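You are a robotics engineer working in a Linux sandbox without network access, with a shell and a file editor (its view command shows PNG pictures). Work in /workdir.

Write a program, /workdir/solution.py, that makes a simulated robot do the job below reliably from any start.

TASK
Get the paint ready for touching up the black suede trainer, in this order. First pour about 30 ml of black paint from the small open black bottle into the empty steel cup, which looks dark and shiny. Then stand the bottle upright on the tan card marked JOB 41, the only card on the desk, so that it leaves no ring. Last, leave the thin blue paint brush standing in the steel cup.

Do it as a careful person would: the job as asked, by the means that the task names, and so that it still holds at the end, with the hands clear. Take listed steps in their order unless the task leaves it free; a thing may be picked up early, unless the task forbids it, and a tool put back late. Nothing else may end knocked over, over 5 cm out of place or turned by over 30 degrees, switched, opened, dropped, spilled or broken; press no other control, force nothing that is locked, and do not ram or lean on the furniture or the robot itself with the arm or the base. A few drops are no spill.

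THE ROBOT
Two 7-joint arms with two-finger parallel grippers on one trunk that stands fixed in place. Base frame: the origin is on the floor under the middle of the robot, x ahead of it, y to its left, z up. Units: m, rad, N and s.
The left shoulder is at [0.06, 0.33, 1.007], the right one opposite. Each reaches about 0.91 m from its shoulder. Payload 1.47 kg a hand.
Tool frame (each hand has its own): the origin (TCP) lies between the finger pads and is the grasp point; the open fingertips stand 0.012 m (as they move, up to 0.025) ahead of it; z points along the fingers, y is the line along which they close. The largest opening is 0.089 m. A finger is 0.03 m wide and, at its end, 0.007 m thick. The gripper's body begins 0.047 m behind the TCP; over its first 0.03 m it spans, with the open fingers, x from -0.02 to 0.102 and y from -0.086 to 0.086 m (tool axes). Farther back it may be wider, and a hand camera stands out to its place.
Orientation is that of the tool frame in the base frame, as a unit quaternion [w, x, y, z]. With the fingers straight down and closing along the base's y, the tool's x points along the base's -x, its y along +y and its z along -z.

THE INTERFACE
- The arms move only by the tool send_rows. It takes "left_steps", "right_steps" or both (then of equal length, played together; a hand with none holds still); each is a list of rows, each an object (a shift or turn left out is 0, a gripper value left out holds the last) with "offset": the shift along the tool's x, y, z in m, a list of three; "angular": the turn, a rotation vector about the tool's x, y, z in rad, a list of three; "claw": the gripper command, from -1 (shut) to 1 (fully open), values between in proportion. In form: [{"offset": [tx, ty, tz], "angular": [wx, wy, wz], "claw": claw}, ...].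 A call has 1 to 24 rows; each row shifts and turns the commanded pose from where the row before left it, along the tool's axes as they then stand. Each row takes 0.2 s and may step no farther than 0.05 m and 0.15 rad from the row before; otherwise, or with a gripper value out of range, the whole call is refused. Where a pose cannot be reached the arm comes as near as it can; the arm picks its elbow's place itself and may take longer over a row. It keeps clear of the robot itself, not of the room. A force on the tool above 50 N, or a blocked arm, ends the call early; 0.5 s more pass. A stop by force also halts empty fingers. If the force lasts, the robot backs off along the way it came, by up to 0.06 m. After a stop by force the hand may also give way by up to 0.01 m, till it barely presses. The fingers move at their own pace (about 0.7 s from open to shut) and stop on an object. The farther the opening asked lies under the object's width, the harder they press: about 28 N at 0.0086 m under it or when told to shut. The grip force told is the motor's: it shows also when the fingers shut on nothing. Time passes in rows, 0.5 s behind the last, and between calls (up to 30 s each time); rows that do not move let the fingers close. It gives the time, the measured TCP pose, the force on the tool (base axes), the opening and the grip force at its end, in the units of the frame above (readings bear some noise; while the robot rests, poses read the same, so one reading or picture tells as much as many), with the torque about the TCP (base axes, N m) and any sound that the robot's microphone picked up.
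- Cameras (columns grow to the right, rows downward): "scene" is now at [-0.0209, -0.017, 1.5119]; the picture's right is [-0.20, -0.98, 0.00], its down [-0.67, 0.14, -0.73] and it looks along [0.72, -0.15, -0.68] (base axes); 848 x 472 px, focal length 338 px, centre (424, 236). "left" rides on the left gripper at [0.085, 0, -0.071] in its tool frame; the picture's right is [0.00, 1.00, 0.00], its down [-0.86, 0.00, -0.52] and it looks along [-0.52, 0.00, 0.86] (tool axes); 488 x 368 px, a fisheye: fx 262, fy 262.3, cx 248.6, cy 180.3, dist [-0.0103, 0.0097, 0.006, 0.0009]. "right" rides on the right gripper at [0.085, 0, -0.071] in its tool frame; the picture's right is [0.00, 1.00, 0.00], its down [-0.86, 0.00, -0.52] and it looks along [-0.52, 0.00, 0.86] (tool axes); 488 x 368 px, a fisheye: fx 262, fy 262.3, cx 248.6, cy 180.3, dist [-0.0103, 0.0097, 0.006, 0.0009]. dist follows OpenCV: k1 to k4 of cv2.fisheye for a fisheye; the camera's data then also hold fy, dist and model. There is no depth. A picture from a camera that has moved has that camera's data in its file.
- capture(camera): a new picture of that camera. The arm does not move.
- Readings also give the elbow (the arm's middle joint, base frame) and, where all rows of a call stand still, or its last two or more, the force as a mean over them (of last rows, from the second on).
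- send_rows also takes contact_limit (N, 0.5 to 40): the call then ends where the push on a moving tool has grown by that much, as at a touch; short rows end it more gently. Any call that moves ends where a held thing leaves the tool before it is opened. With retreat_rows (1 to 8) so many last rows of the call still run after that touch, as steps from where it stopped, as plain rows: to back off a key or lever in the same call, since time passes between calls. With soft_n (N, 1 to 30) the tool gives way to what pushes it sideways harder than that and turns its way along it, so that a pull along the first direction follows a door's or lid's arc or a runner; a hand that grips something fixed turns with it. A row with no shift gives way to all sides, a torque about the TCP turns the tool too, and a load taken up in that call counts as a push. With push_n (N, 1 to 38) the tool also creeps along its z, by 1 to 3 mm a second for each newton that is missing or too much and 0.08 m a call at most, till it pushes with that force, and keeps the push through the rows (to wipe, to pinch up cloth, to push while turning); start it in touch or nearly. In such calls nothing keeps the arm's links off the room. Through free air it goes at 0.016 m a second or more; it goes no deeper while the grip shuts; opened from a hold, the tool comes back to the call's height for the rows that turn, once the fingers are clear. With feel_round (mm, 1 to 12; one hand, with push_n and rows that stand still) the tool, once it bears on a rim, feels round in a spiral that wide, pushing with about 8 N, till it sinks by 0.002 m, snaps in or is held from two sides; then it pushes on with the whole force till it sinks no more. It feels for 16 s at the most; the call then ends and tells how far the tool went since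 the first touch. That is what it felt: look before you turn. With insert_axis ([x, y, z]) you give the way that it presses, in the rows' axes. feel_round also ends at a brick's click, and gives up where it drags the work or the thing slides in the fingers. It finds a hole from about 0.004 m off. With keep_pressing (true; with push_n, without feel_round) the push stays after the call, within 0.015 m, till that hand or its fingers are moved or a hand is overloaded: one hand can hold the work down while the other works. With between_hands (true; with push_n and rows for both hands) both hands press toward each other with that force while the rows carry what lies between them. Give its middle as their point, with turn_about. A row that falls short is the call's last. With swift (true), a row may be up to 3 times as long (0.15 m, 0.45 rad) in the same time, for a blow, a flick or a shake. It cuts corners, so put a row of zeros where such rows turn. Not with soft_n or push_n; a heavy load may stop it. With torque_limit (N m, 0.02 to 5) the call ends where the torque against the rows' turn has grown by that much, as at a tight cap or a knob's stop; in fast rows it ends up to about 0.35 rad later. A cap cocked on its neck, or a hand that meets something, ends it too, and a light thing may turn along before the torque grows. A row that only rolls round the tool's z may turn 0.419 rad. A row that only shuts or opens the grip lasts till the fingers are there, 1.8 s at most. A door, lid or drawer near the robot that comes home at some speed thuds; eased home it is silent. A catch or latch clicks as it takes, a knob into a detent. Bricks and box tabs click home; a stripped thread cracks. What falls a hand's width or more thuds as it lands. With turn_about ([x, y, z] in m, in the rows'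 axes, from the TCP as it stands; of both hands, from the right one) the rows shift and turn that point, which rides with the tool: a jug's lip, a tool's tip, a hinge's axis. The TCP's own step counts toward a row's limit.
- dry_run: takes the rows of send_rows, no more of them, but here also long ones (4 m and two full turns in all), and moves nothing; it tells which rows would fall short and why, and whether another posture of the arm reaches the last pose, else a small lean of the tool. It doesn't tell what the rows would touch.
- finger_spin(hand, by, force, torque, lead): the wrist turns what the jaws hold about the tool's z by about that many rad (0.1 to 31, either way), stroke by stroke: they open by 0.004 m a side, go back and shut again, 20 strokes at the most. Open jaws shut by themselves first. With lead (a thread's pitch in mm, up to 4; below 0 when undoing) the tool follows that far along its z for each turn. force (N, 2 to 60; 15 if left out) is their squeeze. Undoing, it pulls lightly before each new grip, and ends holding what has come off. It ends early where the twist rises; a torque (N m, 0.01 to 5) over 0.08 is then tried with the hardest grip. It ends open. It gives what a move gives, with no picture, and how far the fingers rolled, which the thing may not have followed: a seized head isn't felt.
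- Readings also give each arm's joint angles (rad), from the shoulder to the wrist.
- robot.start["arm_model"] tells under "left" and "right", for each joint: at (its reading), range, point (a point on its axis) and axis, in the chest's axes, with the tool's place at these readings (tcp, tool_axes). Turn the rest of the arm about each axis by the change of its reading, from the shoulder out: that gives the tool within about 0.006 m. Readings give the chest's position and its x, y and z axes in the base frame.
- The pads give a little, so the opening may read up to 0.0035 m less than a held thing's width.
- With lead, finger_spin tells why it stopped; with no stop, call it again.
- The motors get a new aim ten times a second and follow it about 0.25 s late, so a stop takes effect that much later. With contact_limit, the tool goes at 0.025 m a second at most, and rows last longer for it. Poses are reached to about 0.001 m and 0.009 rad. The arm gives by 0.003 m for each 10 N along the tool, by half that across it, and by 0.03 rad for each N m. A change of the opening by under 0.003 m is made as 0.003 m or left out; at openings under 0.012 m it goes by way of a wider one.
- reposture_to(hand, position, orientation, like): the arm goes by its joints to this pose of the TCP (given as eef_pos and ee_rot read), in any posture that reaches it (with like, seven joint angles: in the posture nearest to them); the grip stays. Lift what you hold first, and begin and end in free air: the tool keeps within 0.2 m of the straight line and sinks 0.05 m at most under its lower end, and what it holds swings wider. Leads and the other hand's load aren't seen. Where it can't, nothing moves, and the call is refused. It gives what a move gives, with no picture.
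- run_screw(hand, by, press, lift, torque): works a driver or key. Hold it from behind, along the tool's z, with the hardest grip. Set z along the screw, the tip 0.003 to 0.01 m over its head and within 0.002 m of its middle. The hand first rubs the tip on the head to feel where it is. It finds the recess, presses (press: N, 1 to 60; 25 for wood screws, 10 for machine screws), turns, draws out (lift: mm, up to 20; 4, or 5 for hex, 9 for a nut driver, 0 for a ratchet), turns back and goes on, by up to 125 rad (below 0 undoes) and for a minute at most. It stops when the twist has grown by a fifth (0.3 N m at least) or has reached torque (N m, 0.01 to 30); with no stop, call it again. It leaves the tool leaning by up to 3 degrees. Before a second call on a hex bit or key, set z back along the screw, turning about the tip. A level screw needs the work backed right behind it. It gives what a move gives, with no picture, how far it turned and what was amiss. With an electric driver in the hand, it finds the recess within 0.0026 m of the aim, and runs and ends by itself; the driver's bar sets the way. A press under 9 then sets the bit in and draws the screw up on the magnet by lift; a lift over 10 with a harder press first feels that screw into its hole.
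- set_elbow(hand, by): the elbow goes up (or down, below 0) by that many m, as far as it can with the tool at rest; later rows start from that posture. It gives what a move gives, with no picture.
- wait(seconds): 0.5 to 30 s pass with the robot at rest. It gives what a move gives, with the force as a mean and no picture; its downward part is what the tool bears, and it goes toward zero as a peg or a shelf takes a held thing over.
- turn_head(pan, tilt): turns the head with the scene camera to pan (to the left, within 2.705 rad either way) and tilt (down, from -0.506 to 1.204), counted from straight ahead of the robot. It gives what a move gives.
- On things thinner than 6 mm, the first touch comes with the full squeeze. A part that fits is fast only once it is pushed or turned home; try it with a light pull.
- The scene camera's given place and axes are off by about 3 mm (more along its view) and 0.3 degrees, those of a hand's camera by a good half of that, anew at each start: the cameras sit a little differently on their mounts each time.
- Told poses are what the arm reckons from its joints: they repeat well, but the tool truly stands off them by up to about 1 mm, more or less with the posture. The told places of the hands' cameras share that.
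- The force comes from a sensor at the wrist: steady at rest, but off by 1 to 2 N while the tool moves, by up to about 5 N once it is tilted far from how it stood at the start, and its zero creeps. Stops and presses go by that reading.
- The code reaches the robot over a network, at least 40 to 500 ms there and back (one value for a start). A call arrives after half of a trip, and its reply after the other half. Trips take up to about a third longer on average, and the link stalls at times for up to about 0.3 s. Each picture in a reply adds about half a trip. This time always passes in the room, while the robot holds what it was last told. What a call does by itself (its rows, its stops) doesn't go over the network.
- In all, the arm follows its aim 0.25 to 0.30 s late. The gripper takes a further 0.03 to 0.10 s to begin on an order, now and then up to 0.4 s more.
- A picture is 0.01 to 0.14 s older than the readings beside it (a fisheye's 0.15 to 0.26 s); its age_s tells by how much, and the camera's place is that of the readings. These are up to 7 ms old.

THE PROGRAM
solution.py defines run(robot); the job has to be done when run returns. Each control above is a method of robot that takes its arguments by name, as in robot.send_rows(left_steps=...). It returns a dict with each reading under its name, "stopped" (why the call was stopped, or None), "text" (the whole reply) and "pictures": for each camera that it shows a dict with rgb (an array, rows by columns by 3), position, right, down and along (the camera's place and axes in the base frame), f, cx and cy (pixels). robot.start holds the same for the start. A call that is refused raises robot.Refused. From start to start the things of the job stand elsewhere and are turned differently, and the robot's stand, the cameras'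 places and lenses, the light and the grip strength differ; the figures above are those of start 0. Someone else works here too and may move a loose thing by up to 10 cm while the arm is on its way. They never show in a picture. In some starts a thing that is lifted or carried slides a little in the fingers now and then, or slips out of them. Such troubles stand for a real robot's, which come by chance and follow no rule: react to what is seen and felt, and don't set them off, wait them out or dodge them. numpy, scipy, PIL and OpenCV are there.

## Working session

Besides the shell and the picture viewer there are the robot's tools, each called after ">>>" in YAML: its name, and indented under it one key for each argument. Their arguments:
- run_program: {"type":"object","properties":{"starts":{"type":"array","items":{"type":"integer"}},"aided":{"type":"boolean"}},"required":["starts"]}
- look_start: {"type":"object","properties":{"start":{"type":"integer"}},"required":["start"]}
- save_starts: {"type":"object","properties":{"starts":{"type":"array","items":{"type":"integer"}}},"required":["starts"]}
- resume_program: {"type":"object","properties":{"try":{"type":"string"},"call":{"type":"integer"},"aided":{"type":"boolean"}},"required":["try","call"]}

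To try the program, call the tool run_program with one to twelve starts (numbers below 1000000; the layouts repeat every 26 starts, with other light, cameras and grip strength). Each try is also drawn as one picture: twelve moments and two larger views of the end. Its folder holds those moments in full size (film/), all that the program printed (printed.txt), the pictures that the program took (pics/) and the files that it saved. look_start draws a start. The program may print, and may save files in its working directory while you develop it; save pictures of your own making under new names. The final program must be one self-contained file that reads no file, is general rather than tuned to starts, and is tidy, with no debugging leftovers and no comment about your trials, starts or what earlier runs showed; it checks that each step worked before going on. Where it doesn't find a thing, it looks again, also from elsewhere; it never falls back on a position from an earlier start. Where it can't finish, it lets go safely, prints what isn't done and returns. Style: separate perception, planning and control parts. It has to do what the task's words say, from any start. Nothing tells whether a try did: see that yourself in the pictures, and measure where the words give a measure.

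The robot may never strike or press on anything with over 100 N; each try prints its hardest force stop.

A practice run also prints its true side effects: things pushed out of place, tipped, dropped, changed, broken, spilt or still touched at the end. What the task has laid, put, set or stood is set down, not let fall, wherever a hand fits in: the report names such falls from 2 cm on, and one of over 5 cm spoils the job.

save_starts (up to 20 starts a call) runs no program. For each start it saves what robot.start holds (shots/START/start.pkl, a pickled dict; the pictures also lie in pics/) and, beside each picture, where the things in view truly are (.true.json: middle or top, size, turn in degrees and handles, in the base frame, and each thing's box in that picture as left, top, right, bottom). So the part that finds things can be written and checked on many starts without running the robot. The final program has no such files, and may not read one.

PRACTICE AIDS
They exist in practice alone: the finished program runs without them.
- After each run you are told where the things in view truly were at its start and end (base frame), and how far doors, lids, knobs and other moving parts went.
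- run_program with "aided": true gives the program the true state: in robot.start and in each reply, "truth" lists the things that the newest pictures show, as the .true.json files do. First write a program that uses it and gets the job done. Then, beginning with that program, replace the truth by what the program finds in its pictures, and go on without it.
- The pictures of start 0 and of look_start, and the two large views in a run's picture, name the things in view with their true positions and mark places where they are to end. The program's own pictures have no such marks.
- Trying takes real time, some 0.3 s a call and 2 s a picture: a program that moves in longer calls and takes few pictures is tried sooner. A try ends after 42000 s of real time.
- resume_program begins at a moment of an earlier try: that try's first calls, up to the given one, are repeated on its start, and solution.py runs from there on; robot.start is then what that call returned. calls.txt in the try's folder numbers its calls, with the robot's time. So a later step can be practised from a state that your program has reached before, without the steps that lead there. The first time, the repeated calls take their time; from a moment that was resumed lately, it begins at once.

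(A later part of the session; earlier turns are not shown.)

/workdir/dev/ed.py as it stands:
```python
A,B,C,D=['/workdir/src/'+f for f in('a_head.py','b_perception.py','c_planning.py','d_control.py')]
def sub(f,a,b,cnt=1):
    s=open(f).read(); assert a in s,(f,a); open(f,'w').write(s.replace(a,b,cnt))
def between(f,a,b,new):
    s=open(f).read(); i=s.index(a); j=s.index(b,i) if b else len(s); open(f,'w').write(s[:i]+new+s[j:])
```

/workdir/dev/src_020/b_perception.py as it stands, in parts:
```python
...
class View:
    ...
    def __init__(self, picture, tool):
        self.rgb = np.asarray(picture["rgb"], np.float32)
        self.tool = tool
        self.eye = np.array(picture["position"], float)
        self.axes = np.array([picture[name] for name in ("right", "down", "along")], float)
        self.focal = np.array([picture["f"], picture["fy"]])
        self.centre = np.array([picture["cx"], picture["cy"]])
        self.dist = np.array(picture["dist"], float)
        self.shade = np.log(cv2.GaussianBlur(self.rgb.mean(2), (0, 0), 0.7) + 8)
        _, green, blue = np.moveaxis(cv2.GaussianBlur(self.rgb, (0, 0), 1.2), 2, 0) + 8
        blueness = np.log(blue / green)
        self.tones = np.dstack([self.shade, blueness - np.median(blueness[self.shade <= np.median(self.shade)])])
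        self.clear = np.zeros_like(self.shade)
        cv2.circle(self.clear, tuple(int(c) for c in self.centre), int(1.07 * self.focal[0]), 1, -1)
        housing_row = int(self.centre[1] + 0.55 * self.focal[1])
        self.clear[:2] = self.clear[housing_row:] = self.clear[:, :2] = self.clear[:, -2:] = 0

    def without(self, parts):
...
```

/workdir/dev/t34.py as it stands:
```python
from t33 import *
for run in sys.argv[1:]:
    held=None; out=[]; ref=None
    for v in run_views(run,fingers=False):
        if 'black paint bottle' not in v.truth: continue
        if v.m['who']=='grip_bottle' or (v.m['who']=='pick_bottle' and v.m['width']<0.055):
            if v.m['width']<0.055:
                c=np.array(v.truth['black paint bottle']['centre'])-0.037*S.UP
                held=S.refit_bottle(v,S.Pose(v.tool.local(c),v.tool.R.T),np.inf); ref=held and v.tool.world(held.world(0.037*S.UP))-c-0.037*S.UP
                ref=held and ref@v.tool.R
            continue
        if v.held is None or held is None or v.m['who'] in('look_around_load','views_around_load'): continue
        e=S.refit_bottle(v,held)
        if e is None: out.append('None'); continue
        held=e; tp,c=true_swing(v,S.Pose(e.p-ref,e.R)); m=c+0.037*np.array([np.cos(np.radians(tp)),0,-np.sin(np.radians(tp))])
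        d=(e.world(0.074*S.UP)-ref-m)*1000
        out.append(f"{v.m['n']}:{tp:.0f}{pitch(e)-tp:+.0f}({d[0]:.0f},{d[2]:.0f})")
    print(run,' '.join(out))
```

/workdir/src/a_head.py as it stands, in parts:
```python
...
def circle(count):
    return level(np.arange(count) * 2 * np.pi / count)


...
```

```bash
cd /workdir && R="016_start11 016_start2 016_start3 019_start3 020_start59 020_start61 020_start70 020_start77"; timeout 250 python3 dev/t34.py $R | cut -c1-330; cd dev; cat > e5.py <<'E'
from ed import *
sub(B,'''        self.clear = np.zeros_like(self.shade)
        cv2.circle(self.clear, tuple(int(c) for c in self.centre), int(1.07 * self.focal[0]), 1, -1)
        housing_row = int(self.centre[1] + 0.55 * self.focal[1])
        self.clear[:2] = self.clear[housing_row:] = self.clear[:, :2] = self.clear[:, -2:] = 0
''','''        down, aside = (np.indices(self.shade.shape) - self.centre[::-1, None, None]) / self.focal[::-1, None, None]
        in_lens, over_housing = np.hypot(down, aside) < 1.07, down < 0.64 - 0.17 * aside ** 2
        self.clear = np.pad((in_lens & over_housing)[2:-2, 2:-2], 2).astype(np.float32)
''')
E
python3 e5.py; cd ..; echo; timeout 250 python3 dev/t34.py $R | cut -c1-330
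```

```text
016_start11 24:46+2(0,-0) 29:42+1(-1,-0) 30:42+0(-1,-0) 31:41+0(-0,0) 32:46+1(-1,1) 33:46+1(-0,0) 34:53-0(-1,1) 35:53-1(1,-1) 36:53+0(-0,0) 37:56-1(-2,1) 38:56-2(-2,2) 39:56-1(-1,-0) 40:56-1(0,0) 41:56-1(-1,0) 43:66-3(-2,1) 45:66-4(0,-1) 46:66-4(3,-2)
016_start2 24:50+0(2,-0) 29:42+0(0,-0) 30:45-0(2,-2) 31:45-0(0,0) 32:44-0(0,-0) 37:44+1(-0,0) 38:44+0(2,-1) 39:50+1(1,0) 40:50+1(3,-2) 41:50+1(2,-0) 42:49+2(3,-3) 43:53+1(1,0) 45:52+1(1,-0) 46:52+1(1,-1)
016_start3 24:47+0(1,1) 29:42-0(-1,-0) 30:42-1(-0,-0) 31:42-0(-0,-0) 32:42-0(-1,-0) 33:42-0(0,-0) 34:43-0(-1,0) 35:45+3(0,-1) 37:48+4(1,-2) 39:48+4(-0,-1) 41:48+4(1,-1) 43:48+4(0,-1) 45:50+4(1,-0) 47:50+4(1,-1)
019_start3 24:47-0(2,-0) 29:42-0(-0,0) 30:42-0(1,-2) 31:44-2(0,0) 32:47+1(1,-1) 33:54-1(0,-1) 34:54-0(-0,-0) 35:54-1(1,-1) 36:54-0(-2,-0) 37:52-1(0,-1) 39:52-1(0,-1) 40:53-1(1,-1)
020_start59 24:48-0(0,-1) 29:42+1(-0,0) 30:42+1(1,-1) 31:42-1(0,0) 32:42-1(2,-0) 33:46-2(-0,0) 34:46-1(1,-1) 35:52-3(1,-0) 36:52-2(1,-2) 37:52-2(1,-1) 38:52-2(1,-0) 39:52-2(0,-1) 41:52-2(0,-0) 42:56-2(1,-1)
020_start61 24:48+0(1,0) 50:41+2(-0,-0) 51:42+1(1,0) 52:42+2(0,-1) 53:46+3(-1,1) 54:46+3(0,1) 55:47+5(2,-0) 56:58+3(-1,2) 58:64+8(-9,8) 59:68+13(-20,16)
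020_start70 24:47+0(1,-0) 50:42+0(0,0) 51:42+0(-0,1) 52:35+1(0,-1) 53:40+2(0,0) 54:40+3(-0,-0) 55:40+2(0,-0) 56:40+2(0,-0) 57:40+3(0,0) 58:42+4(1,-1) 60:46+4(1,-0) 61:49+5(2,-1)
020_start77 24:48+0(-0,-1) 29:55-11(5,5) 30:52-12(7,6) 31:34+6(-2,-3) 32:52-12(6,6) 37:42+0(-0,-1) 38:42-0(1,-0) 39:42-0(-0,-0) 40:42-1(1,-0) 41:42-0(0,-0) 42:42-0(0,-1) 43:42+2(-1,-1) 45:48+3(-0,-1)

016_start11 24:46+2(1,-1) 29:42+1(-1,-1) 30:42+0(-0,-0) 31:41+0(-0,0) 32:46+1(-1,0) 33:46+1(0,-0) 34:53-0(-0,1) 35:53-0(0,-0) 36:53-0(0,-0) 37:56-1(-1,1) 38:56-1(-3,4) 39:56-2(0,-1) None 41:56-1(-1,0) 43:66-4(2,-3) 45:66-7(11,-9) 46:66-5(6,-4)
016_start2 24:50-0(1,0) 29:42+0(0,0) 30:45-0(2,-2) 31:45-0(1,-0) 32:44-0(0,-1) 37:44+1(-1,1) 38:44+1(2,-2) 39:50+1(2,-0) 40:50+1(2,-1) 41:50+1(2,-0) 42:49+2(2,-2) 43:53+1(1,0) 45:52+1(1,-0) 46:52+1(1,-0)
016_start3 24:47+0(2,0) 29:42-0(-1,-0) 30:42-0(-0,-1) 31:42-0(-1,-0) 32:42-0(-1,-0) 33:42-0(0,-1) 34:43+0(-1,-0) 35:45+3(0,-2) 37:48+4(1,-2) 39:48+4(0,-2) 41:48+4(1,-1) 43:48+4(1,-2) 45:50+3(2,-2) 47:50+3(2,-2)
019_start3 24:47-0(2,-1) 29:42-0(-0,1) 30:42-0(1,-1) 31:44-2(0,0) 32:47+1(1,-2) 33:54-1(1,-2) 34:54-0(0,-1) 35:54-1(1,-1) 36:54-0(-2,-1) 37:54-3(1,0) 39:52-1(-0,-1) 40:53-1(0,-0)
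020_start59 24:48-0(-1,-1) 29:42+1(-0,0) 30:42+1(1,-1) 31:42-1(0,0) 32:42-1(2,-1) 33:46-2(-0,0) 34:46-1(1,-1) 35:52-3(2,-1) 36:52-2(2,-2) 37:52-2(1,-1) 38:52-2(1,-1) 39:52-1(-0,-0) 41:52-2(1,-1) 42:56-2(1,-1)
020_start61 24:48+0(0,-0) 50:41+2(-1,-0) 51:42+1(0,0) 52:42+2(0,-1) 53:46+3(-1,0) 54:46+3(1,-0) 55:48+4(2,-1) 56:58+2(1,-0) 58:64+3(0,1) 59:66+3(0,1)
020_start70 24:47-0(0,0) 50:42+0(0,0) 51:42-0(-0,2) 52:35+1(0,-1) 53:40+2(-0,1) 54:40+2(-0,-0) 55:40+2(0,0) 56:40+2(0,-0) 57:40+2(1,0) 58:42+4(1,-1) 60:47+3(2,-1) 61:49+5(1,-1)
020_start77 24:48+1(-1,-1) 29:55-11(6,5) 30:52-12(7,6) 31:34+6(-1,-3) 32:52-12(6,5) 37:42+0(-0,-1) 38:42-0(1,-0) 39:42-0(-0,-0) 40:42-1(1,-0) 41:42-0(0,-0) 42:42-0(0,-1) 43:42+2(-1,-1) 45:48+3(1,-3)
```

```bash
cd /workdir && wc -l src/*.py && cat dev/build.sh && ls dev runs
```

```text
  141 src/a_head.py
  506 src/b_perception.py
  410 src/c_planning.py
  633 src/d_control.py
 1690 total
#!/bin/bash
cd /workdir; python3 - "$@" <<'P'
import glob,sys
parts=[open(f).read().strip('\n') for f in sorted(glob.glob('src/*.py'))]+[open(f'dev/{a}.py').read() for a in sys.argv[1:]]
open('solution.py','w').write('\n\n\n'.join(parts)+'\n')
P
python3 -m py_compile solution.py && rm -rf __pycache__; wc -l solution.py
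dev:
base.py
both.sh
build.sh
c13.npy
c15.npy
c17.npy
c20.npy
c22.npy
c23.npy
cam.py
desk13.pkl
desk15.pkl
desk17.pkl
desk20.pkl
desk22.pkl
desk23.pkl
drytest.py
e1.py
e2.py
e3.py
e4.py
e5.py
ed.py
fake.py
ikdata.py
kin.py
lib.py
m.png
mont.py
mp.py
posttest.py
pourdata.py
slips.py
sol.py
solution_011.py
src_011
src_016
src_020
sumlog.py
t1.py
t10.py
t11.py
t12.py
t13.py
t14.py
t15.py
t16.py
t17.py
t18.py
t19.py
t2.py
t20.py
t21.py
t22.py
t23.py
t24.py
t25.py
t26.py
t27.py
t28.py
t29.py
t3.py
t30.py
t31.py
t32.py
t33.py
t34.py
t35.py
t36.py
t4.py
t40.py
t41.py
t42.py
t43.py
t44.py
t45.py
t5.py
t6.py
t7.py
t8.py
t9.py
tab.py
trace.py
why.py

runs:
002_start1
004_start0
005_start0
006_start7
007_start1
007_start13
007_start15
007_start23
007_start4
007_start6
008_start13
008_start15
008_start17
008_start20
008_start22
008_start23
009_start0
010_start0
010_start2
011_start0
011_start11
011_start2
011_start23
012_start0
013_start0
014_start0
015_start0
016_start11
016_start2
016_start3
016_start6
017_start3
018_start3
019_start13
019_start3
019_start6
019_start8
020_start57
020_start59
020_start61
020_start62
020_start64
020_start66
020_start68
020_start70
020_start71
020_start73
020_start76
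020_start77
021_start1
021_start12
021_start23
021_start5
```

```bash
cd /workdir && cat src/a_head.py && sed -n 1,520p src/b_perception.py
```

```text
"""Pour 30 ml of paint into the steel cup, stand the bottle on the card, put the brush in the cup.

Three parts follow the shared sizes and geometry: perception (pictures to places and levels),
planning (places to checked paths) and control (paths to robot calls, and the job's steps).
"""
from contextlib import suppress
from copy import copy
from dataclasses import dataclass, replace
from functools import partial
from itertools import islice, product
from typing import Callable

import cv2
import numpy as np
from scipy import ndimage
from scipy.spatial.transform import Rotation

# ======================================================================================
# Sizes of the things and of the hand (m, ml), and shared geometry
# ======================================================================================

BOTTLE_RADIUS, BOTTLE_HEIGHT, BOTTLE_SHOULDER = 0.024, 0.074, 0.051
MOUTH_RADIUS, LIP_RADIUS = 0.015, 0.0175
CUP_RADIUS, CUP_HEIGHT, CUP_FLOOR, RIM_RADIUS = 0.027, 0.092, 0.003, 0.0263
BOTTLE_INSIDE = ((0.003, BOTTLE_SHOULDER, 0.062, BOTTLE_HEIGHT), (0.0215, 0.0215, MOUTH_RADIUS, MOUTH_RADIUS))
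CUP_INSIDE = ((CUP_FLOOR, CUP_HEIGHT), (0.0227, 0.0257))
CARD_SIZE, CARD_THICKNESS = np.array([0.110, 0.075]), 0.002
BRUSH_LENGTH, HANDLE_LENGTH, BRUSH_RADIUS = 0.185, 0.144, 0.0035
MENISCUS, POURING_HEAD = 0.002, 0.004
WANTED_ML = 30.0

FULL_OPENING = 0.0888
CAMERA_AT = np.array([0.085, 0.0, -0.071])
PINCH_AT = np.array([0.0, 0.0, 0.0215])
SIDES = {"left": 1, "right": -1}
UP = np.array([0.0, 0.0, 1.0])


class Trouble(Exception):
    """A step did not work; the text says what is wrong."""


def unit(v):
    v = np.asarray(v, float)
    return v / np.maximum(np.linalg.norm(v, axis=-1, keepdims=True), 1e-12)


def level(heading):
    """Level unit vector(s) with this heading."""
    return np.stack([np.cos(heading), np.sin(heading), np.zeros_like(heading)], -1)


def heading_of(v):
    return float(np.arctan2(v[1], v[0]))


def at_height(point, z):
    return np.array([point[0], point[1], z])


def gap(a, b):
    """Level distance between two points."""
    return float(np.hypot(a[0] - b[0], a[1] - b[1]))


def turn(vector):
    return Rotation.from_rotvec(vector).as_matrix()


def circle(count):
    return level(np.arange(count) * 2 * np.pi / count)


@dataclass
class Pose:
    """Place and axes (columns) of a tool in the base frame."""
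    p: np.ndarray
    R: np.ndarray

    def world(self, local):
        return self.p + np.asarray(local) @ self.R.T

    def local(self, world):
        return (np.asarray(world) - self.p) @ self.R

    def shifted(self, by):
        return Pose(self.p + by, self.R)

    def raised_to(self, z):
        return Pose(at_height(self.p, max(z, self.p[2])), self.R)

    def turn_to(self, other):
        """Rotation vector, in this pose's axes, that leads to the other's axes."""
        return Rotation.from_matrix(self.R.T @ other.R).as_rotvec()

    def toward(self, other, share):
        return Pose(self.p + share * (other.p - self.p), self.R @ turn(share * self.turn_to(other)))

    @staticmethod
    def holding(local, world, R):
        """The pose with axes R that brings a point riding on the tool to a place."""
        return Pose(np.asarray(world) - R @ local, R)


def aimed(heading, pitch):
    """Tool axes: fingers along heading and pitched down, closing level, the camera on top."""
    ahead = level(heading)
    z = ahead * np.cos(pitch) - UP * np.sin(pitch)
    x = ahead * np.sin(pitch) + UP * np.cos(pitch)
    return np.column_stack([x, np.cross(z, x), z])


def slices(inside):
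    """Heights and radii of thin slices through a vessel, and the slices' thickness."""
    heights, thickness = np.linspace(inside[0][0], inside[0][-1], 400, retstep=True)
    return heights, np.interp(heights, *inside), thickness


def cup_holds(height):
    """The ml in the cup when it is filled to this height over the desk."""
    heights, radii, thickness = slices(CUP_INSIDE)
    return float(np.sum(np.pi * radii ** 2, where=heights < height) * thickness * 1e6)


def bottle_keeps(tilt):
    """The most ml that stay in the bottle at this tilt; the thick paint stands a little over the lip."""
    heights, radii, thickness = slices(BOTTLE_INSIDE)
    surface = MOUTH_RADIUS - ((BOTTLE_HEIGHT - heights) * np.cos(tilt) + POURING_HEAD) / np.sin(tilt)
    dry = np.clip(surface / radii, -1, 1)
    return float(np.sum(radii ** 2 * (np.arccos(dry) - dry * np.sqrt(1 - dry ** 2))) * thickness * 1e6)


def fingertip_reach(opening):
    """How far the fingertips stand ahead of the TCP."""
    return float(np.interp(opening, [0.02, 0.048, 0.07, FULL_OPENING], [0.025, 0.023, 0.018, 0.012]))


def knuckle_span(opening):
    return 0.057 + 0.33 * opening


# ======================================================================================
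# Perception
# ======================================================================================

def box_points(xs, ys, zs):
    return np.array(list(product(*(np.linspace(*span, 4) for span in (xs, ys, zs)))))


def finger_parts(opening):
    """Point sets, in tool axes, whose outlines hide the scene from the hand's own camera."""
    half, tip = opening / 2, fingertip_reach(opening)
    parts = []
    for side in (-1, 1):
        parts.append(box_points((-0.016, 0.016), (side * (half - 0.002), side * (half + 0.012)), (-0.03, tip + 0.002)))
        parts.append(np.vstack([
            box_points((-0.016, 0.016), (side * (half - 0.002), side * (half + 0.02)), (-0.04, -0.02)),
            box_points((-0.01, 0.01), (side * 0.02, side * knuckle_span(opening)), (-0.07, -0.048))]))
    return parts


def bottle_outline(foot):
    """Points around a bottle whose foot has this pose."""
    rings = ((0.0, BOTTLE_RADIUS), (BOTTLE_SHOULDER + 0.008, BOTTLE_RADIUS), (BOTTLE_HEIGHT, LIP_RADIUS))
    return foot.world(np.vstack([(radius + 0.0015) * circle(20) + height * UP for height, radius in rings]))


class View:
    """One picture of a hand's fisheye camera, with the tool's pose at that moment."""

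    def __init__(self, picture, tool):
        self.rgb = np.asarray(picture["rgb"], np.float32)
        self.tool = tool
        self.eye = np.array(picture["position"], float)
        self.axes = np.array([picture[name] for name in ("right", "down", "along")], float)
        self.focal = np.array([picture["f"], picture["fy"]])
        self.centre = np.array([picture["cx"], picture["cy"]])
        self.dist = np.array(picture["dist"], float)
        self.shade = np.log(cv2.GaussianBlur(self.rgb.mean(2), (0, 0), 0.7) + 8)
        _, green, blue = np.moveaxis(cv2.GaussianBlur(self.rgb, (0, 0), 1.2), 2, 0) + 8
        blueness = np.log(blue / green)
        self.tones = np.dstack([self.shade, blueness - np.median(blueness[self.shade <= np.median(self.shade)])])
        down, aside = (np.indices(self.shade.shape) - self.centre[::-1, None, None]) / self.focal[::-1, None, None]
        in_lens, over_housing = np.hypot(down, aside) < 1.07, down < 0.64 - 0.17 * aside ** 2
        self.clear = np.pad((in_lens & over_housing)[2:-2, 2:-2], 2).astype(np.float32)

    def without(self, parts):
        """The same view with the outlines of these point sets (tool axes) taken as hidden."""
        view = copy(self)
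        view.clear = self.clear.copy()
        for part in parts:
            cv2.fillConvexPoly(view.clear, cv2.convexHull(self.project(self.tool.world(part)).astype(np.int32)), 0)
        return view

    def pixel_size(self, point):
        return float(np.linalg.norm(self.eye - point) / self.focal[0])

    def _bend(self, angle):
        return 1 + np.polyval(self.dist[::-1], angle * angle) * angle * angle

    def project(self, points):
        v = (points - self.eye) @ self.axes.T
        off = np.hypot(v[..., 0], v[..., 1]) + 1e-9
        angle = np.arctan2(off, v[..., 2])
        return v[..., :2] * (angle * self._bend(angle) / off)[..., None] * self.focal + self.centre

    def rays(self, pixels):
        x = (pixels - self.centre) / self.focal
        bent = np.linalg.norm(x, axis=-1, keepdims=True) + 1e-9
        angle = bent
        for _ in range(6):
            angle = bent / self._bend(angle)
        return np.concatenate([x * np.sin(angle) / bent, np.cos(angle)], -1) @ self.axes

    def on_plane(self, pixels, z):
        """Where the rays through these pixels meet the level plane at z."""
        rays = self.rays(pixels)
        return self.eye + rays * (self.eye[2] - z) / np.maximum(-rays[..., 2:], 0.05)

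    def sample(self, image, points):
        """The image's values at a 2-d array of points, and where nothing of the hand hides them."""
        pixels = self.project(points).astype(np.float32)
        return (cv2.remap(image, pixels, None, cv2.INTER_LINEAR),
                cv2.remap(self.clear, pixels, None, cv2.INTER_LINEAR) > 0.99)


def plane_grid(low, high, z, step):
    xs, ys = np.meshgrid(np.arange(low[0], high[0], step), np.arange(low[1], high[1], step), indexing="ij")
    return np.dstack([xs, ys, np.full_like(xs, z)])


# ---- The desk and what stands on it, by stereo between overlapping views ----

def halved(view):
    return cv2.resize(np.dstack([view.shade, view.clear]), None, fx=0.5, fy=0.5, interpolation=cv2.INTER_AREA)


def stereo_points(view, partners):
    """The point seen at each pixel of the halved picture, and where that is trustworthy."""
    def local_mean(image):
        return cv2.GaussianBlur(image, (0, 0), 1.6)

    def spread(image, mean):
        return np.sqrt(np.maximum(local_mean(image * image) - mean * mean, 0) + 0.008 ** 2)

    def slopes(stride):
        us, vs = ((np.arange(n // stride) * stride + (stride - 1) / 2) * 2 + 0.5 for n in (width, height))
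        rays = view.rays(np.dstack(np.meshgrid(us, vs)))
        return rays / np.maximum(-rays[..., 2:], 0.2), rays[..., 2] < -0.35

    own = halved(view)
    height, width = own.shape[:2]
    a = own[..., 0].copy()
    mean_a = local_mean(a)
    spread_a = spread(a, mean_a)
    others = [halved(partner) for partner in partners]
    step = 0.055
    nearness = np.arange(1 / (view.eye[2] + 0.05), 1 / 0.17, step)
    coarse = slopes(4)[0]
    fit = np.zeros((len(nearness), height, width), np.float32)
    for layer, near in enumerate(nearness):
        scores = []
        for partner, image in zip(partners, others):
            pixels = ((partner.project(view.eye + coarse / near) - 0.5) / 2).astype(np.float32)
            warped = cv2.remap(image, cv2.resize(pixels, (width, height)), None, cv2.INTER_LINEAR)
            b = warped[..., 0].copy()
            mean_b = local_mean(b)
            alike = (local_mean(a * b) - mean_a * mean_b) / (spread_a * spread(b, mean_b))
            alike -= np.clip(np.abs(mean_a - mean_b) - 0.25, 0, 1)
            scores.append(np.where(warped[..., 1] > 0.99, np.maximum(alike, 0), np.float32(0.2)))
        score = (np.sum(scores, 0) - 0.7 * np.min(scores, 0)) / (len(scores) - 0.7)
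        fit[layer] = 0.5 * (score + cv2.GaussianBlur(score, (0, 0), 2.5))
    best = np.clip(fit.argmax(0), 1, len(nearness) - 2)
    before, peak, after = (np.take_along_axis(fit, best[None] + k, 0)[0] for k in (-1, 0, 1))
    near = nearness[best] + step * np.clip(0.5 * (after - before) / np.maximum(2 * peak - before - after, 1e-4), -1, 1)
    fine, downward = slopes(1)
    return view.eye + fine / near[..., None], downward & (own[..., 1] > 0.99) & (peak > 0.4)


def point_cloud(views):
    """Surface points on which at least three views agree and through which few others look."""
    maps = []
    for view in views:
        nearest = sorted(views, key=lambda other: np.linalg.norm(other.eye - view.eye))
        maps.append(stereo_points(view, nearest[1:5]))
    cloud = []
    for view, (points, good) in zip(views, maps):
        points = points[good & (points[..., 2] > 0.4)]
        agree, deny = np.zeros(len(points)), np.zeros(len(points))
        for other, (seen, known) in zip(views, maps):
            if other is not view:
                pixels = np.rint((other.project(points) - 0.5) / 2).astype(int)
                col, row = np.clip(pixels, 0, np.array(known.shape[::-1]) - 1).T
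                rise = np.where(known[row, col], seen[row, col, 2] - points[:, 2], np.inf)
                agree += np.abs(rise) < 0.008
                deny += rise < -0.025
        cloud.append(points[(agree >= 2) & (agree >= deny)])
    return np.vstack(cloud)


class DeskMap:
    """The desk's height, where its top is, and how high things stand on or beside it."""
    LOW, HIGH, CELL, LAYERS = np.array([0.05, -0.8]), np.array([1.25, 0.8]), 0.005, 80

    def __init__(self, views):
        cloud = point_cloud(views)
        cloud = cloud[((cloud[:, :2] > self.LOW) & (cloud[:, :2] < self.HIGH - self.CELL)).all(1)]
        if len(cloud) < 5000:
            raise Trouble("the desk was not seen")
        counts, edges = np.histogram(cloud[:, 2], np.arange(0.4, 1.1, 0.004))
        self.z = edges[counts.argmax()] + 0.002
        for _ in range(3):
            self.z = float(np.median(cloud[np.abs(cloud[:, 2] - self.z) < 0.006, 2]))
        self.grid = plane_grid(self.LOW + self.CELL / 2, self.HIGH, self.z, self.CELL)
        cloud = cloud[cloud[:, 2] > self.z - 0.012]
        layers = np.clip(np.rint((cloud[:, 2] - self.z) / self.CELL), 0, self.LAYERS - 1).astype(int)
        hits = np.zeros(self.grid.shape[:2] + (self.LAYERS,), np.float32)
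        np.add.at(hits, (*self.cells(cloud), layers), 1)
        solid = (hits > 0) & (ndimage.uniform_filter(hits, 3, mode="constant") * 27 >= 8)
        self.seen = solid.any(2)
        top = np.where(self.seen, (self.LAYERS - 1 - solid[..., ::-1].argmax(2)) * self.CELL, 0)
        self.height = ndimage.grey_closing(top, 3)
        self.top = self._outline()
        self.around = ndimage.uniform_filter((self.seen & (self.height < 0.03)).astype(float), 25) > 0.08

    def cells(self, points):
        index = ((points[..., :2] - self.LOW) / self.CELL).astype(int)
        return tuple(np.moveaxis(np.clip(index, 0, np.array(self.grid.shape[:2]) - 1), -1, 0))

    def _outline(self):
        """The top is the convex stretch around the connected cells seen at the desk's height."""
        labels, _ = ndimage.label(ndimage.binary_opening(self.seen & (self.height < 0.012), iterations=2))
        sizes = np.bincount(labels.ravel())
        sizes[0] = 0
        hull = cv2.convexHull(np.argwhere(labels == sizes.argmax())[:, ::-1].astype(np.int32))
        return cv2.fillConvexPoly(np.zeros(self.seen.shape, np.uint8), hull, 1) > 0


# ---- The cup's rim and the bottle's mouth ----

@dataclass(frozen=True)
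class Ring:
    """A round opening, with the score from which it counts as found.

    likeness(at, width) tells from -1 to 1 how much spots look like its edge;
    at(d) gives the shade and the blueness d farther out, and width is that of the picture's blur."""
    radius: float
    height: float
    likeness: Callable
    sure: float


def bright_line(at, width):
< truncated 4 characters >inner, middle, outer = at(-width)[0], at(0.0)[0], at(width)[0]
    return np.tanh((middle - 0.65 * np.maximum(inner, outer) - 0.35 * np.minimum(inner, outer)) / 0.15)


def navy_lip(at, width):
    """A dark, bluish lip around a hole that is black, or bright where the paint mirrors a lamp."""
    edge = at(width)[0] - at(-width)[0]
    lip, hole = at(0.002 + width / 2), at(-0.003 - width / 2)
    likeness = 0.45 * np.tanh(np.maximum(edge, -0.25 * edge) / 0.5) + 0.55 * np.tanh((lip[1] - hole[1]) / 0.08)
    return likeness * np.clip((np.log(130.0) - lip[0]) / 0.5, 0, 1)


def dark_hole(at, width):
    """A black hole in something dark, the more so if that is bluish."""
    inner, outer = at(-width), at(width)
    return (np.tanh((outer[0] - inner[0]) / (0.25 if width > 0.002 else 0.8))
            * np.clip((np.log(110.0) - inner[0]) / 0.6, 0, 1) * np.minimum(0.75 + 0.5 * np.tanh(outer[1] / 0.1), 1))


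CUP_RIM = Ring(RIM_RADIUS, CUP_HEIGHT, bright_line, 0.42)
BOTTLE_MOUTH = Ring(MOUTH_RADIUS, BOTTLE_HEIGHT, navy_lip, 0.56)
MOUTH_EDGE = Ring(MOUTH_RADIUS, BOTTLE_HEIGHT, dark_hole, 0.2)


def ring_scores(view, ring, grid, step):
    """For each cell of a flat grid, how well the ring fits around it, and whether that shows."""
    def moved(image, by):
        shift = np.float32([[1, 0, by[1] / step], [0, 1, by[0] / step]])
        return cv2.warpAffine(image, shift, image.shape[::-1], flags=cv2.INTER_LINEAR | cv2.WARP_INVERSE_MAP)

    tones, clear = view.sample(view.tones, grid)
    tones, clear = cv2.split(tones), ndimage.minimum_filter(clear, 5).astype(np.float32)
    width = float(np.clip(2 * view.pixel_size(grid.mean((0, 1))), 0.0015, 0.0035))
    total, count = 0, 0
    directions = circle(20)
    for out in directions:
        shown = moved(clear, out * ring.radius)
        total = total + shown * ring.likeness(lambda d: [moved(tone, out * (ring.radius + d)) for tone in tones], width)
        count = count + shown
    return total / np.maximum(count, 0.8 * len(directions)), count > 0.7 * len(directions)


def search_ring(views, ring, desk, near=None, within=0.13):
    """The likeliest centres of the ring over the desk, best first, each with its score."""
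    step = 0.002 if near is None else 0.001
    low, high = (desk.LOW, desk.HIGH) if near is None else (near[:2] - within - 0.04, near[:2] + within + 0.04)
    grid = plane_grid(low, high, desk.z + ring.height, step)
    total, count = 0, 0
    for view in views:
        score, shown = ring_scores(view, ring, grid, step)
        shown &= np.linalg.norm(grid[..., :2] - view.eye[:2], axis=2) < 1.2 * (view.eye[2] - grid[..., 2])
        total = total + shown * (ndimage.maximum_filter(score, 3) if len(views) > 1 else score)
        count = count + shown
    score = total / (count + (0.1 if len(views) == 1 else 1.0))
    score *= desk.around[desk.cells(grid)] if near is None else np.linalg.norm(grid[..., :2] - near[:2], axis=2) < within
    score = cv2.GaussianBlur(score, (0, 0), 0.5)
    peaks = np.argwhere((score == ndimage.maximum_filter(score, int(0.03 / step))) & (score > 0.2))
    return sorted(((grid[i, j], float(score[i, j])) for i, j in peaks), key=lambda peak: -peak[1])[:4]


def best_circle(votes, shifts, changes):
    """The circle with the most votes, as shift, change of radius and mean vote; all in table steps.

    votes holds a row for each spoke of a circle, along it from the inside out, the circle in the middle."""
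    spokes = circle(len(votes))[:, :2]
    trials = np.array(list(product(shifts, shifts, changes)))
    along = np.rint(trials[:, :2] @ spokes.T + trials[:, 2:] + votes.shape[1] // 2).astype(int)
    scores = votes[np.arange(len(votes)), np.clip(along, 0, votes.shape[1] - 1)].mean(1)
    weights = np.maximum(scores - 0.96 * scores.max(), 0) + 1e-12
    best = weights @ trials / weights.sum()
    return best[:2], best[2], float(scores.max())


def fit_ring(view, ring, centre, axes=np.eye(3), slack=0.0015):
    """The ring's exact centre and radius in its plane, and its score there."""
    step, spokes = 0.0002, circle(60) @ axes.T
    radii = ring.radius + step * np.arange(-50, 51)
    width = 1.7 * view.pixel_size(centre)

    def at(d):
        return np.moveaxis(view.sample(view.tones, centre + spokes[:, None] * (radii + d)[:, None])[0], 2, 0)

    shown = view.sample(view.shade, centre + spokes[:, None] * radii[:, None])[1]
    reach = int(slack / step)
    shift, change, score = best_circle(ring.likeness(at, width) * shown, range(-12, 13), range(-reach, reach + 1))
    return centre + step * axes[:, :2] @ shift, ring.radius + step * change, score / max(shown[:, 50].mean(), 0.8)


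def find_ring(view, ring, desk, near, within=0.13):
    """The foot of the thing with this ring, from one near view; None where it does not show."""
    fits = [fit_ring(view, ring, centre) for centre, _ in search_ring([view], ring, desk, near, within)]
    centre, _, score = max(fits, key=lambda fit: fit[2], default=(None, None, 0))
    return at_height(centre, desk.z) if score > ring.sure else None


def refit_bottle(view, held, lever=0.065):
    """The pose of the bottle's foot between the fingers, from where its mouth shows; or None.

    A mouth that has moved across the bottle's axis has swung about a point that lever below it."""
    pinch, spokes = np.array([0.0, 1.0, 0.0]), circle(32)
    stages = [(0.0013, np.arange(-26, 27, 2), (-2, 0, 2), np.arange(-27, 7, 3)),
              (0.0008, np.linspace(-3, 3, 9), np.linspace(-2, 2, 9), np.linspace(-4, 4, 9)),
              (0.0006, np.linspace(-0.6, 0.6, 7), np.linspace(-0.6, 0.6, 7), np.linspace(-2, 2, 9))]
    for width, *millimetres in stages:
        shifts = np.array(list(product(*millimetres))) / 1000
        axis = held.R[:, 2]
        mouths = held.world(BOTTLE_HEIGHT * UP) + shifts @ np.array([np.cross(pinch, axis), pinch, axis])
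        axes = turn(shifts[:, :1] / lever * pinch) @ held.R

        def edge(d):
            return view.tool.world(mouths[:, None] + (MOUTH_RADIUS + d) * spokes @ axes.swapaxes(1, 2))

        def at(d):
            return np.moveaxis(view.sample(view.tones, edge(d))[0], 2, 0)

        shown = view.sample(view.shade, edge(0.0))[1]
        likeness = dark_hole(at, width) + np.tanh((at(width)[1] - at(-width)[1]) / 0.12)
        scores = (likeness * shown).sum(1) / np.maximum(shown.sum(1), 0.5 * len(spokes))
        held = Pose.holding(BOTTLE_HEIGHT * UP, mouths[scores.argmax()], axes[scores.argmax()])
    return held if scores.max() > 0.65 else None


def mouth_shift(one, other):
    """How far the bottle's mouth lies apart between two poses of its foot."""
    return float(np.linalg.norm(one.world(BOTTLE_HEIGHT * UP) - other.world(BOTTLE_HEIGHT * UP)))


def paint_in_cup(view, cup):
    """The ml in the cup, read where the bright edge of the paint or the bare floor ends at the far wall; or None."""
    heights = np.arange(-0.006, 0.045, 0.00025)
    far = level(heading_of(cup - view.eye) + np.linspace(-0.6, 0.6, 41))
    wall = cup + heights[:, None, None] * UP + np.interp(heights, *CUP_INSIDE)[:, None, None] * far
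    light, shown = view.sample(view.rgb.mean(2), wall)
    shown &= np.linalg.norm(view.on_plane(view.project(wall), cup[2] + CUP_HEIGHT)[..., :2] - cup[:2], axis=2) < RIM_RADIUS - 0.002
    rows = shown.mean(1) > 0.4
    if rows.sum() < 100:
        return None
    heights, light = heights[rows], ndimage.gaussian_filter1d((light * shown).sum(1)[rows] / shown.sum(1)[rows], 2)
    band = int(np.argmax(light > 0.8 * light.max()))
    dark = light[band:band + 60].min()
    if dark > 0.7 * light.max():
        return None
    edge = band + np.argmax(light[band:] < (light.max() + dark) / 2)
    return cup_holds(heights[edge] - MENISCUS)


# ---- The card ----

@dataclass
class Card:
    centre: np.ndarray
    heading: float

    def margin(self, points):
        """How far points lie inside the card's nearest edge."""
        sides = level(np.array([self.heading, self.heading + np.pi / 2]))
        return np.min(CARD_SIZE / 2 - np.abs((points - self.centre) @ sides.T), -1)

    def leeway(self):
        """How far along the card the bottle may stand from its middle."""
        return (CARD_SIZE[0] / 2 - BOTTLE_RADIUS - 0.012) * level(self.heading)


def tan_evidence(view, grid):
    """1 at cells that look tan, -1 at those that do not, 0 at hidden ones."""
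    colour, clear = view.sample(cv2.GaussianBlur(view.rgb, (0, 0), 0.8), grid)
    red, green, blue = np.moveaxis(colour, 2, 0)
    tan = (red > 60) & (red > 1.2 * blue) & (green > 1.05 * blue) & (red > 0.98 * green) & (red < 1.4 * green)
    return clear * np.where(tan, 1, -1).astype(np.float32)


def find_card(views, desk, near=None, within=0.13):
    """The card-sized tan rectangle with no tan around it; None if there is none."""
    step, border = 0.002, 0.012
    low, high = (desk.LOW, desk.HIGH) if near is None else (near[:2] - within - 0.08, near[:2] + within + 0.08)
    grid = plane_grid(low, high, desk.z + CARD_THICKNESS, step)
    seen = np.array([tan_evidence(view, grid) for view in views])
    evidence = seen.sum(0) / np.maximum(np.abs(seen).sum(0), 1)
    offsets = plane_grid([-0.09] * 2, [0.091] * 2, 0.0, step)
    allowed = desk.around[desk.cells(grid)] if near is None else np.linalg.norm(grid[..., :2] - near[:2], axis=2) < within
    best = (-np.inf,)
    for heading in np.radians(np.arange(0, 180, 3.0)):
        margin = Card(np.zeros(3), heading).margin(offsets)
        inside, outside = margin >= 0, (margin < 0) & (margin > -border)
        pattern = (inside / inside.sum() - outside / outside.sum()).astype(np.float32)
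        score = cv2.filter2D(evidence, -1, pattern, borderType=cv2.BORDER_CONSTANT) * allowed
        if score.max() > best[0]:
            best = score.max(), Card(grid[np.unravel_index(score.argmax(), score.shape)], heading)
    margin = best[1].margin(grid)
    inside, outside = evidence[margin > 0.003], evidence[(margin < -0.005) & (margin > -0.02)]
    shown = np.mean(inside != 0) > 0.2 and np.mean(outside != 0) > 0.2
    return best[1] if shown and np.mean(inside[inside != 0]) > 0.45 and np.mean(outside[outside != 0]) < -0.5 else None


def card_has_moved(view, card):
    """Whether what little shows of the desk around the hand speaks against the card lying there."""
    grid = plane_grid(card.centre - 0.09, card.centre + 0.09, card.centre[2], 0.002)
    evidence, margin = tan_evidence(view, grid), card.margin(grid)
    inside, outside = evidence[margin > 0.004], evidence[margin < -0.008]
    return inside.sum() < -20 or np.sum(outside > 0) > 60


# ---- The brush ----

@dataclass
class Brush:
    """The brush's line: the end of its handle and the way from there to its bristles."""
    butt: np.ndarray
    way: np.ndarray

    def at(self, distance):
        return self.butt + distance * self.way

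    def seen_from(self, tool):
        return Brush(tool.local(self.butt), self.way @ tool.R)


def blue_mask(view):
    red, green, blue = np.moveaxis(cv2.GaussianBlur(view.rgb, (0, 0), 0.6), 2, 0)
    return (blue > 1.45 * red + 6) & (blue > 1.25 * green + 6) & (blue > 45) & (view.clear > 0)


def blue_strokes(view):
    """The pixels of each connected blue patch."""
    mask = blue_mask(view)
    count, labels = cv2.connectedComponents(cv2.dilate(mask.astype(np.uint8), np.ones((3, 3), np.uint8)))
    patches = (np.argwhere((labels == k) & mask)[:, ::-1].astype(float) for k in range(1, count))
    return [patch for patch in patches if len(patch) > 25]


def brushes_in(view, z):
    """Thin blue handles at height z; the bright ferrule tells which end has the bristles."""
    found = []
    for pixels in blue_strokes(view):
        points = view.on_plane(pixels, z)
        middle = points.mean(0)
        _, spread, axes = np.linalg.svd(points - middle, full_matrices=False)
        way = unit(at_height(axes[0], 0.0))
        start, end = np.percentile((points - middle) @ way, [0.3, 99.7])
        if not 0.1 < end - start < HANDLE_LENGTH + 0.025 or spread[1] / np.sqrt(len(points)) > 0.004:
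            continue
        beyond = np.arange(0.006, 0.03, 0.002)[None, :, None] * np.array([-1, 1])[:, None, None]
        shade, shown = view.sample(view.shade, middle + (np.array([start, end])[:, None, None] + beyond) * way)
        ends = np.median(shade, 1)
        if shown.all() and abs(ends[1] - ends[0]) > 0.2:
            way, end = (way, end) if ends[1] > ends[0] else (-way, -start)
            found.append(Brush(middle + (end - HANDLE_LENGTH) * way, way))
    return found


def find_brush(views, z):
    """The sighting in the middle of the largest group of near ones; None if there is none."""
    found = [brush for view in views for brush in brushes_in(view, z)]
    return max(found, key=lambda one: sum(max(0, 0.02 - gap(one.butt, other.butt)) for other in found), default=None)


def refit_brush(view, brush):
    """The lying brush, corrected sideways and in heading from what shows of its handle; or None."""
    points = view.on_plane(np.argwhere(blue_mask(view))[:, ::-1].astype(float), brush.butt[2]) - brush.butt
    across = np.cross(UP, brush.way)
    along, aside = points @ brush.way, points @ across
    near = (along > -0.01) & (along < HANDLE_LENGTH + 0.01) & (np.abs(aside) < 0.014)
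    if near.sum() < 150 or np.ptp(along[near]) < 0.04:
        return None
    slope, shift = np.polyfit(along[near], aside[near], 1)
    return Brush(brush.butt + shift * across, unit(brush.way + slope * across))


def pinched_brush(view):
    """The brush between the fingertips in the tool's axes, from where its handle's ends show; or None."""
    angles = np.radians(np.arange(-20, 70, 0.1))
    rays = np.column_stack([-np.sin(angles), np.zeros_like(angles), np.cos(angles)])
    strip = CAMERA_AT + 0.1 * rays + np.linspace(-0.002, 0.002, 9)[:, None, None] * np.array([0.0, 1.0, 0.0])
    red, green, blue = view.sample(cv2.GaussianBlur(view.rgb, (0, 0), 0.8), view.tool.world(strip))[0].mean(0).T + 6
    handle = blue > 1.35 * np.maximum(red, green)
    fingertips = np.searchsorted(angles, np.radians(34))
    if not handle[fingertips] or handle[:fingertips].all() or handle[-1]:
        return None
    ends = rays[[np.flatnonzero(~handle[:fingertips])[-1], np.flatnonzero(handle)[-1]]]
    for swing in np.radians(np.arange(-25, 25, 0.25)):
        way, normal = np.array([[-np.cos(swing), 0.0, np.sin(swing)], [np.sin(swing), 0.0, np.cos(swing)]])
        butt, ferrule = CAMERA_AT + ends * ((PINCH_AT - CAMERA_AT) @ normal / (ends @ normal))[:, None]
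        if abs((ferrule - butt) @ way - HANDLE_LENGTH - 0.001) < 0.001:
            return Brush(butt, way)
    return None


def brush_stands_in(view, cup):
    """Whether a blue handle rises out of the cup's mouth."""
    for pixels in blue_strokes(view):
        aside = np.linalg.norm(view.on_plane(pixels, cup[2] + CUP_HEIGHT)[:, :2] - cup[:2], axis=1)
        if np.sum(aside < RIM_RADIUS - 0.003) >= 8:
            return True
    return False
```

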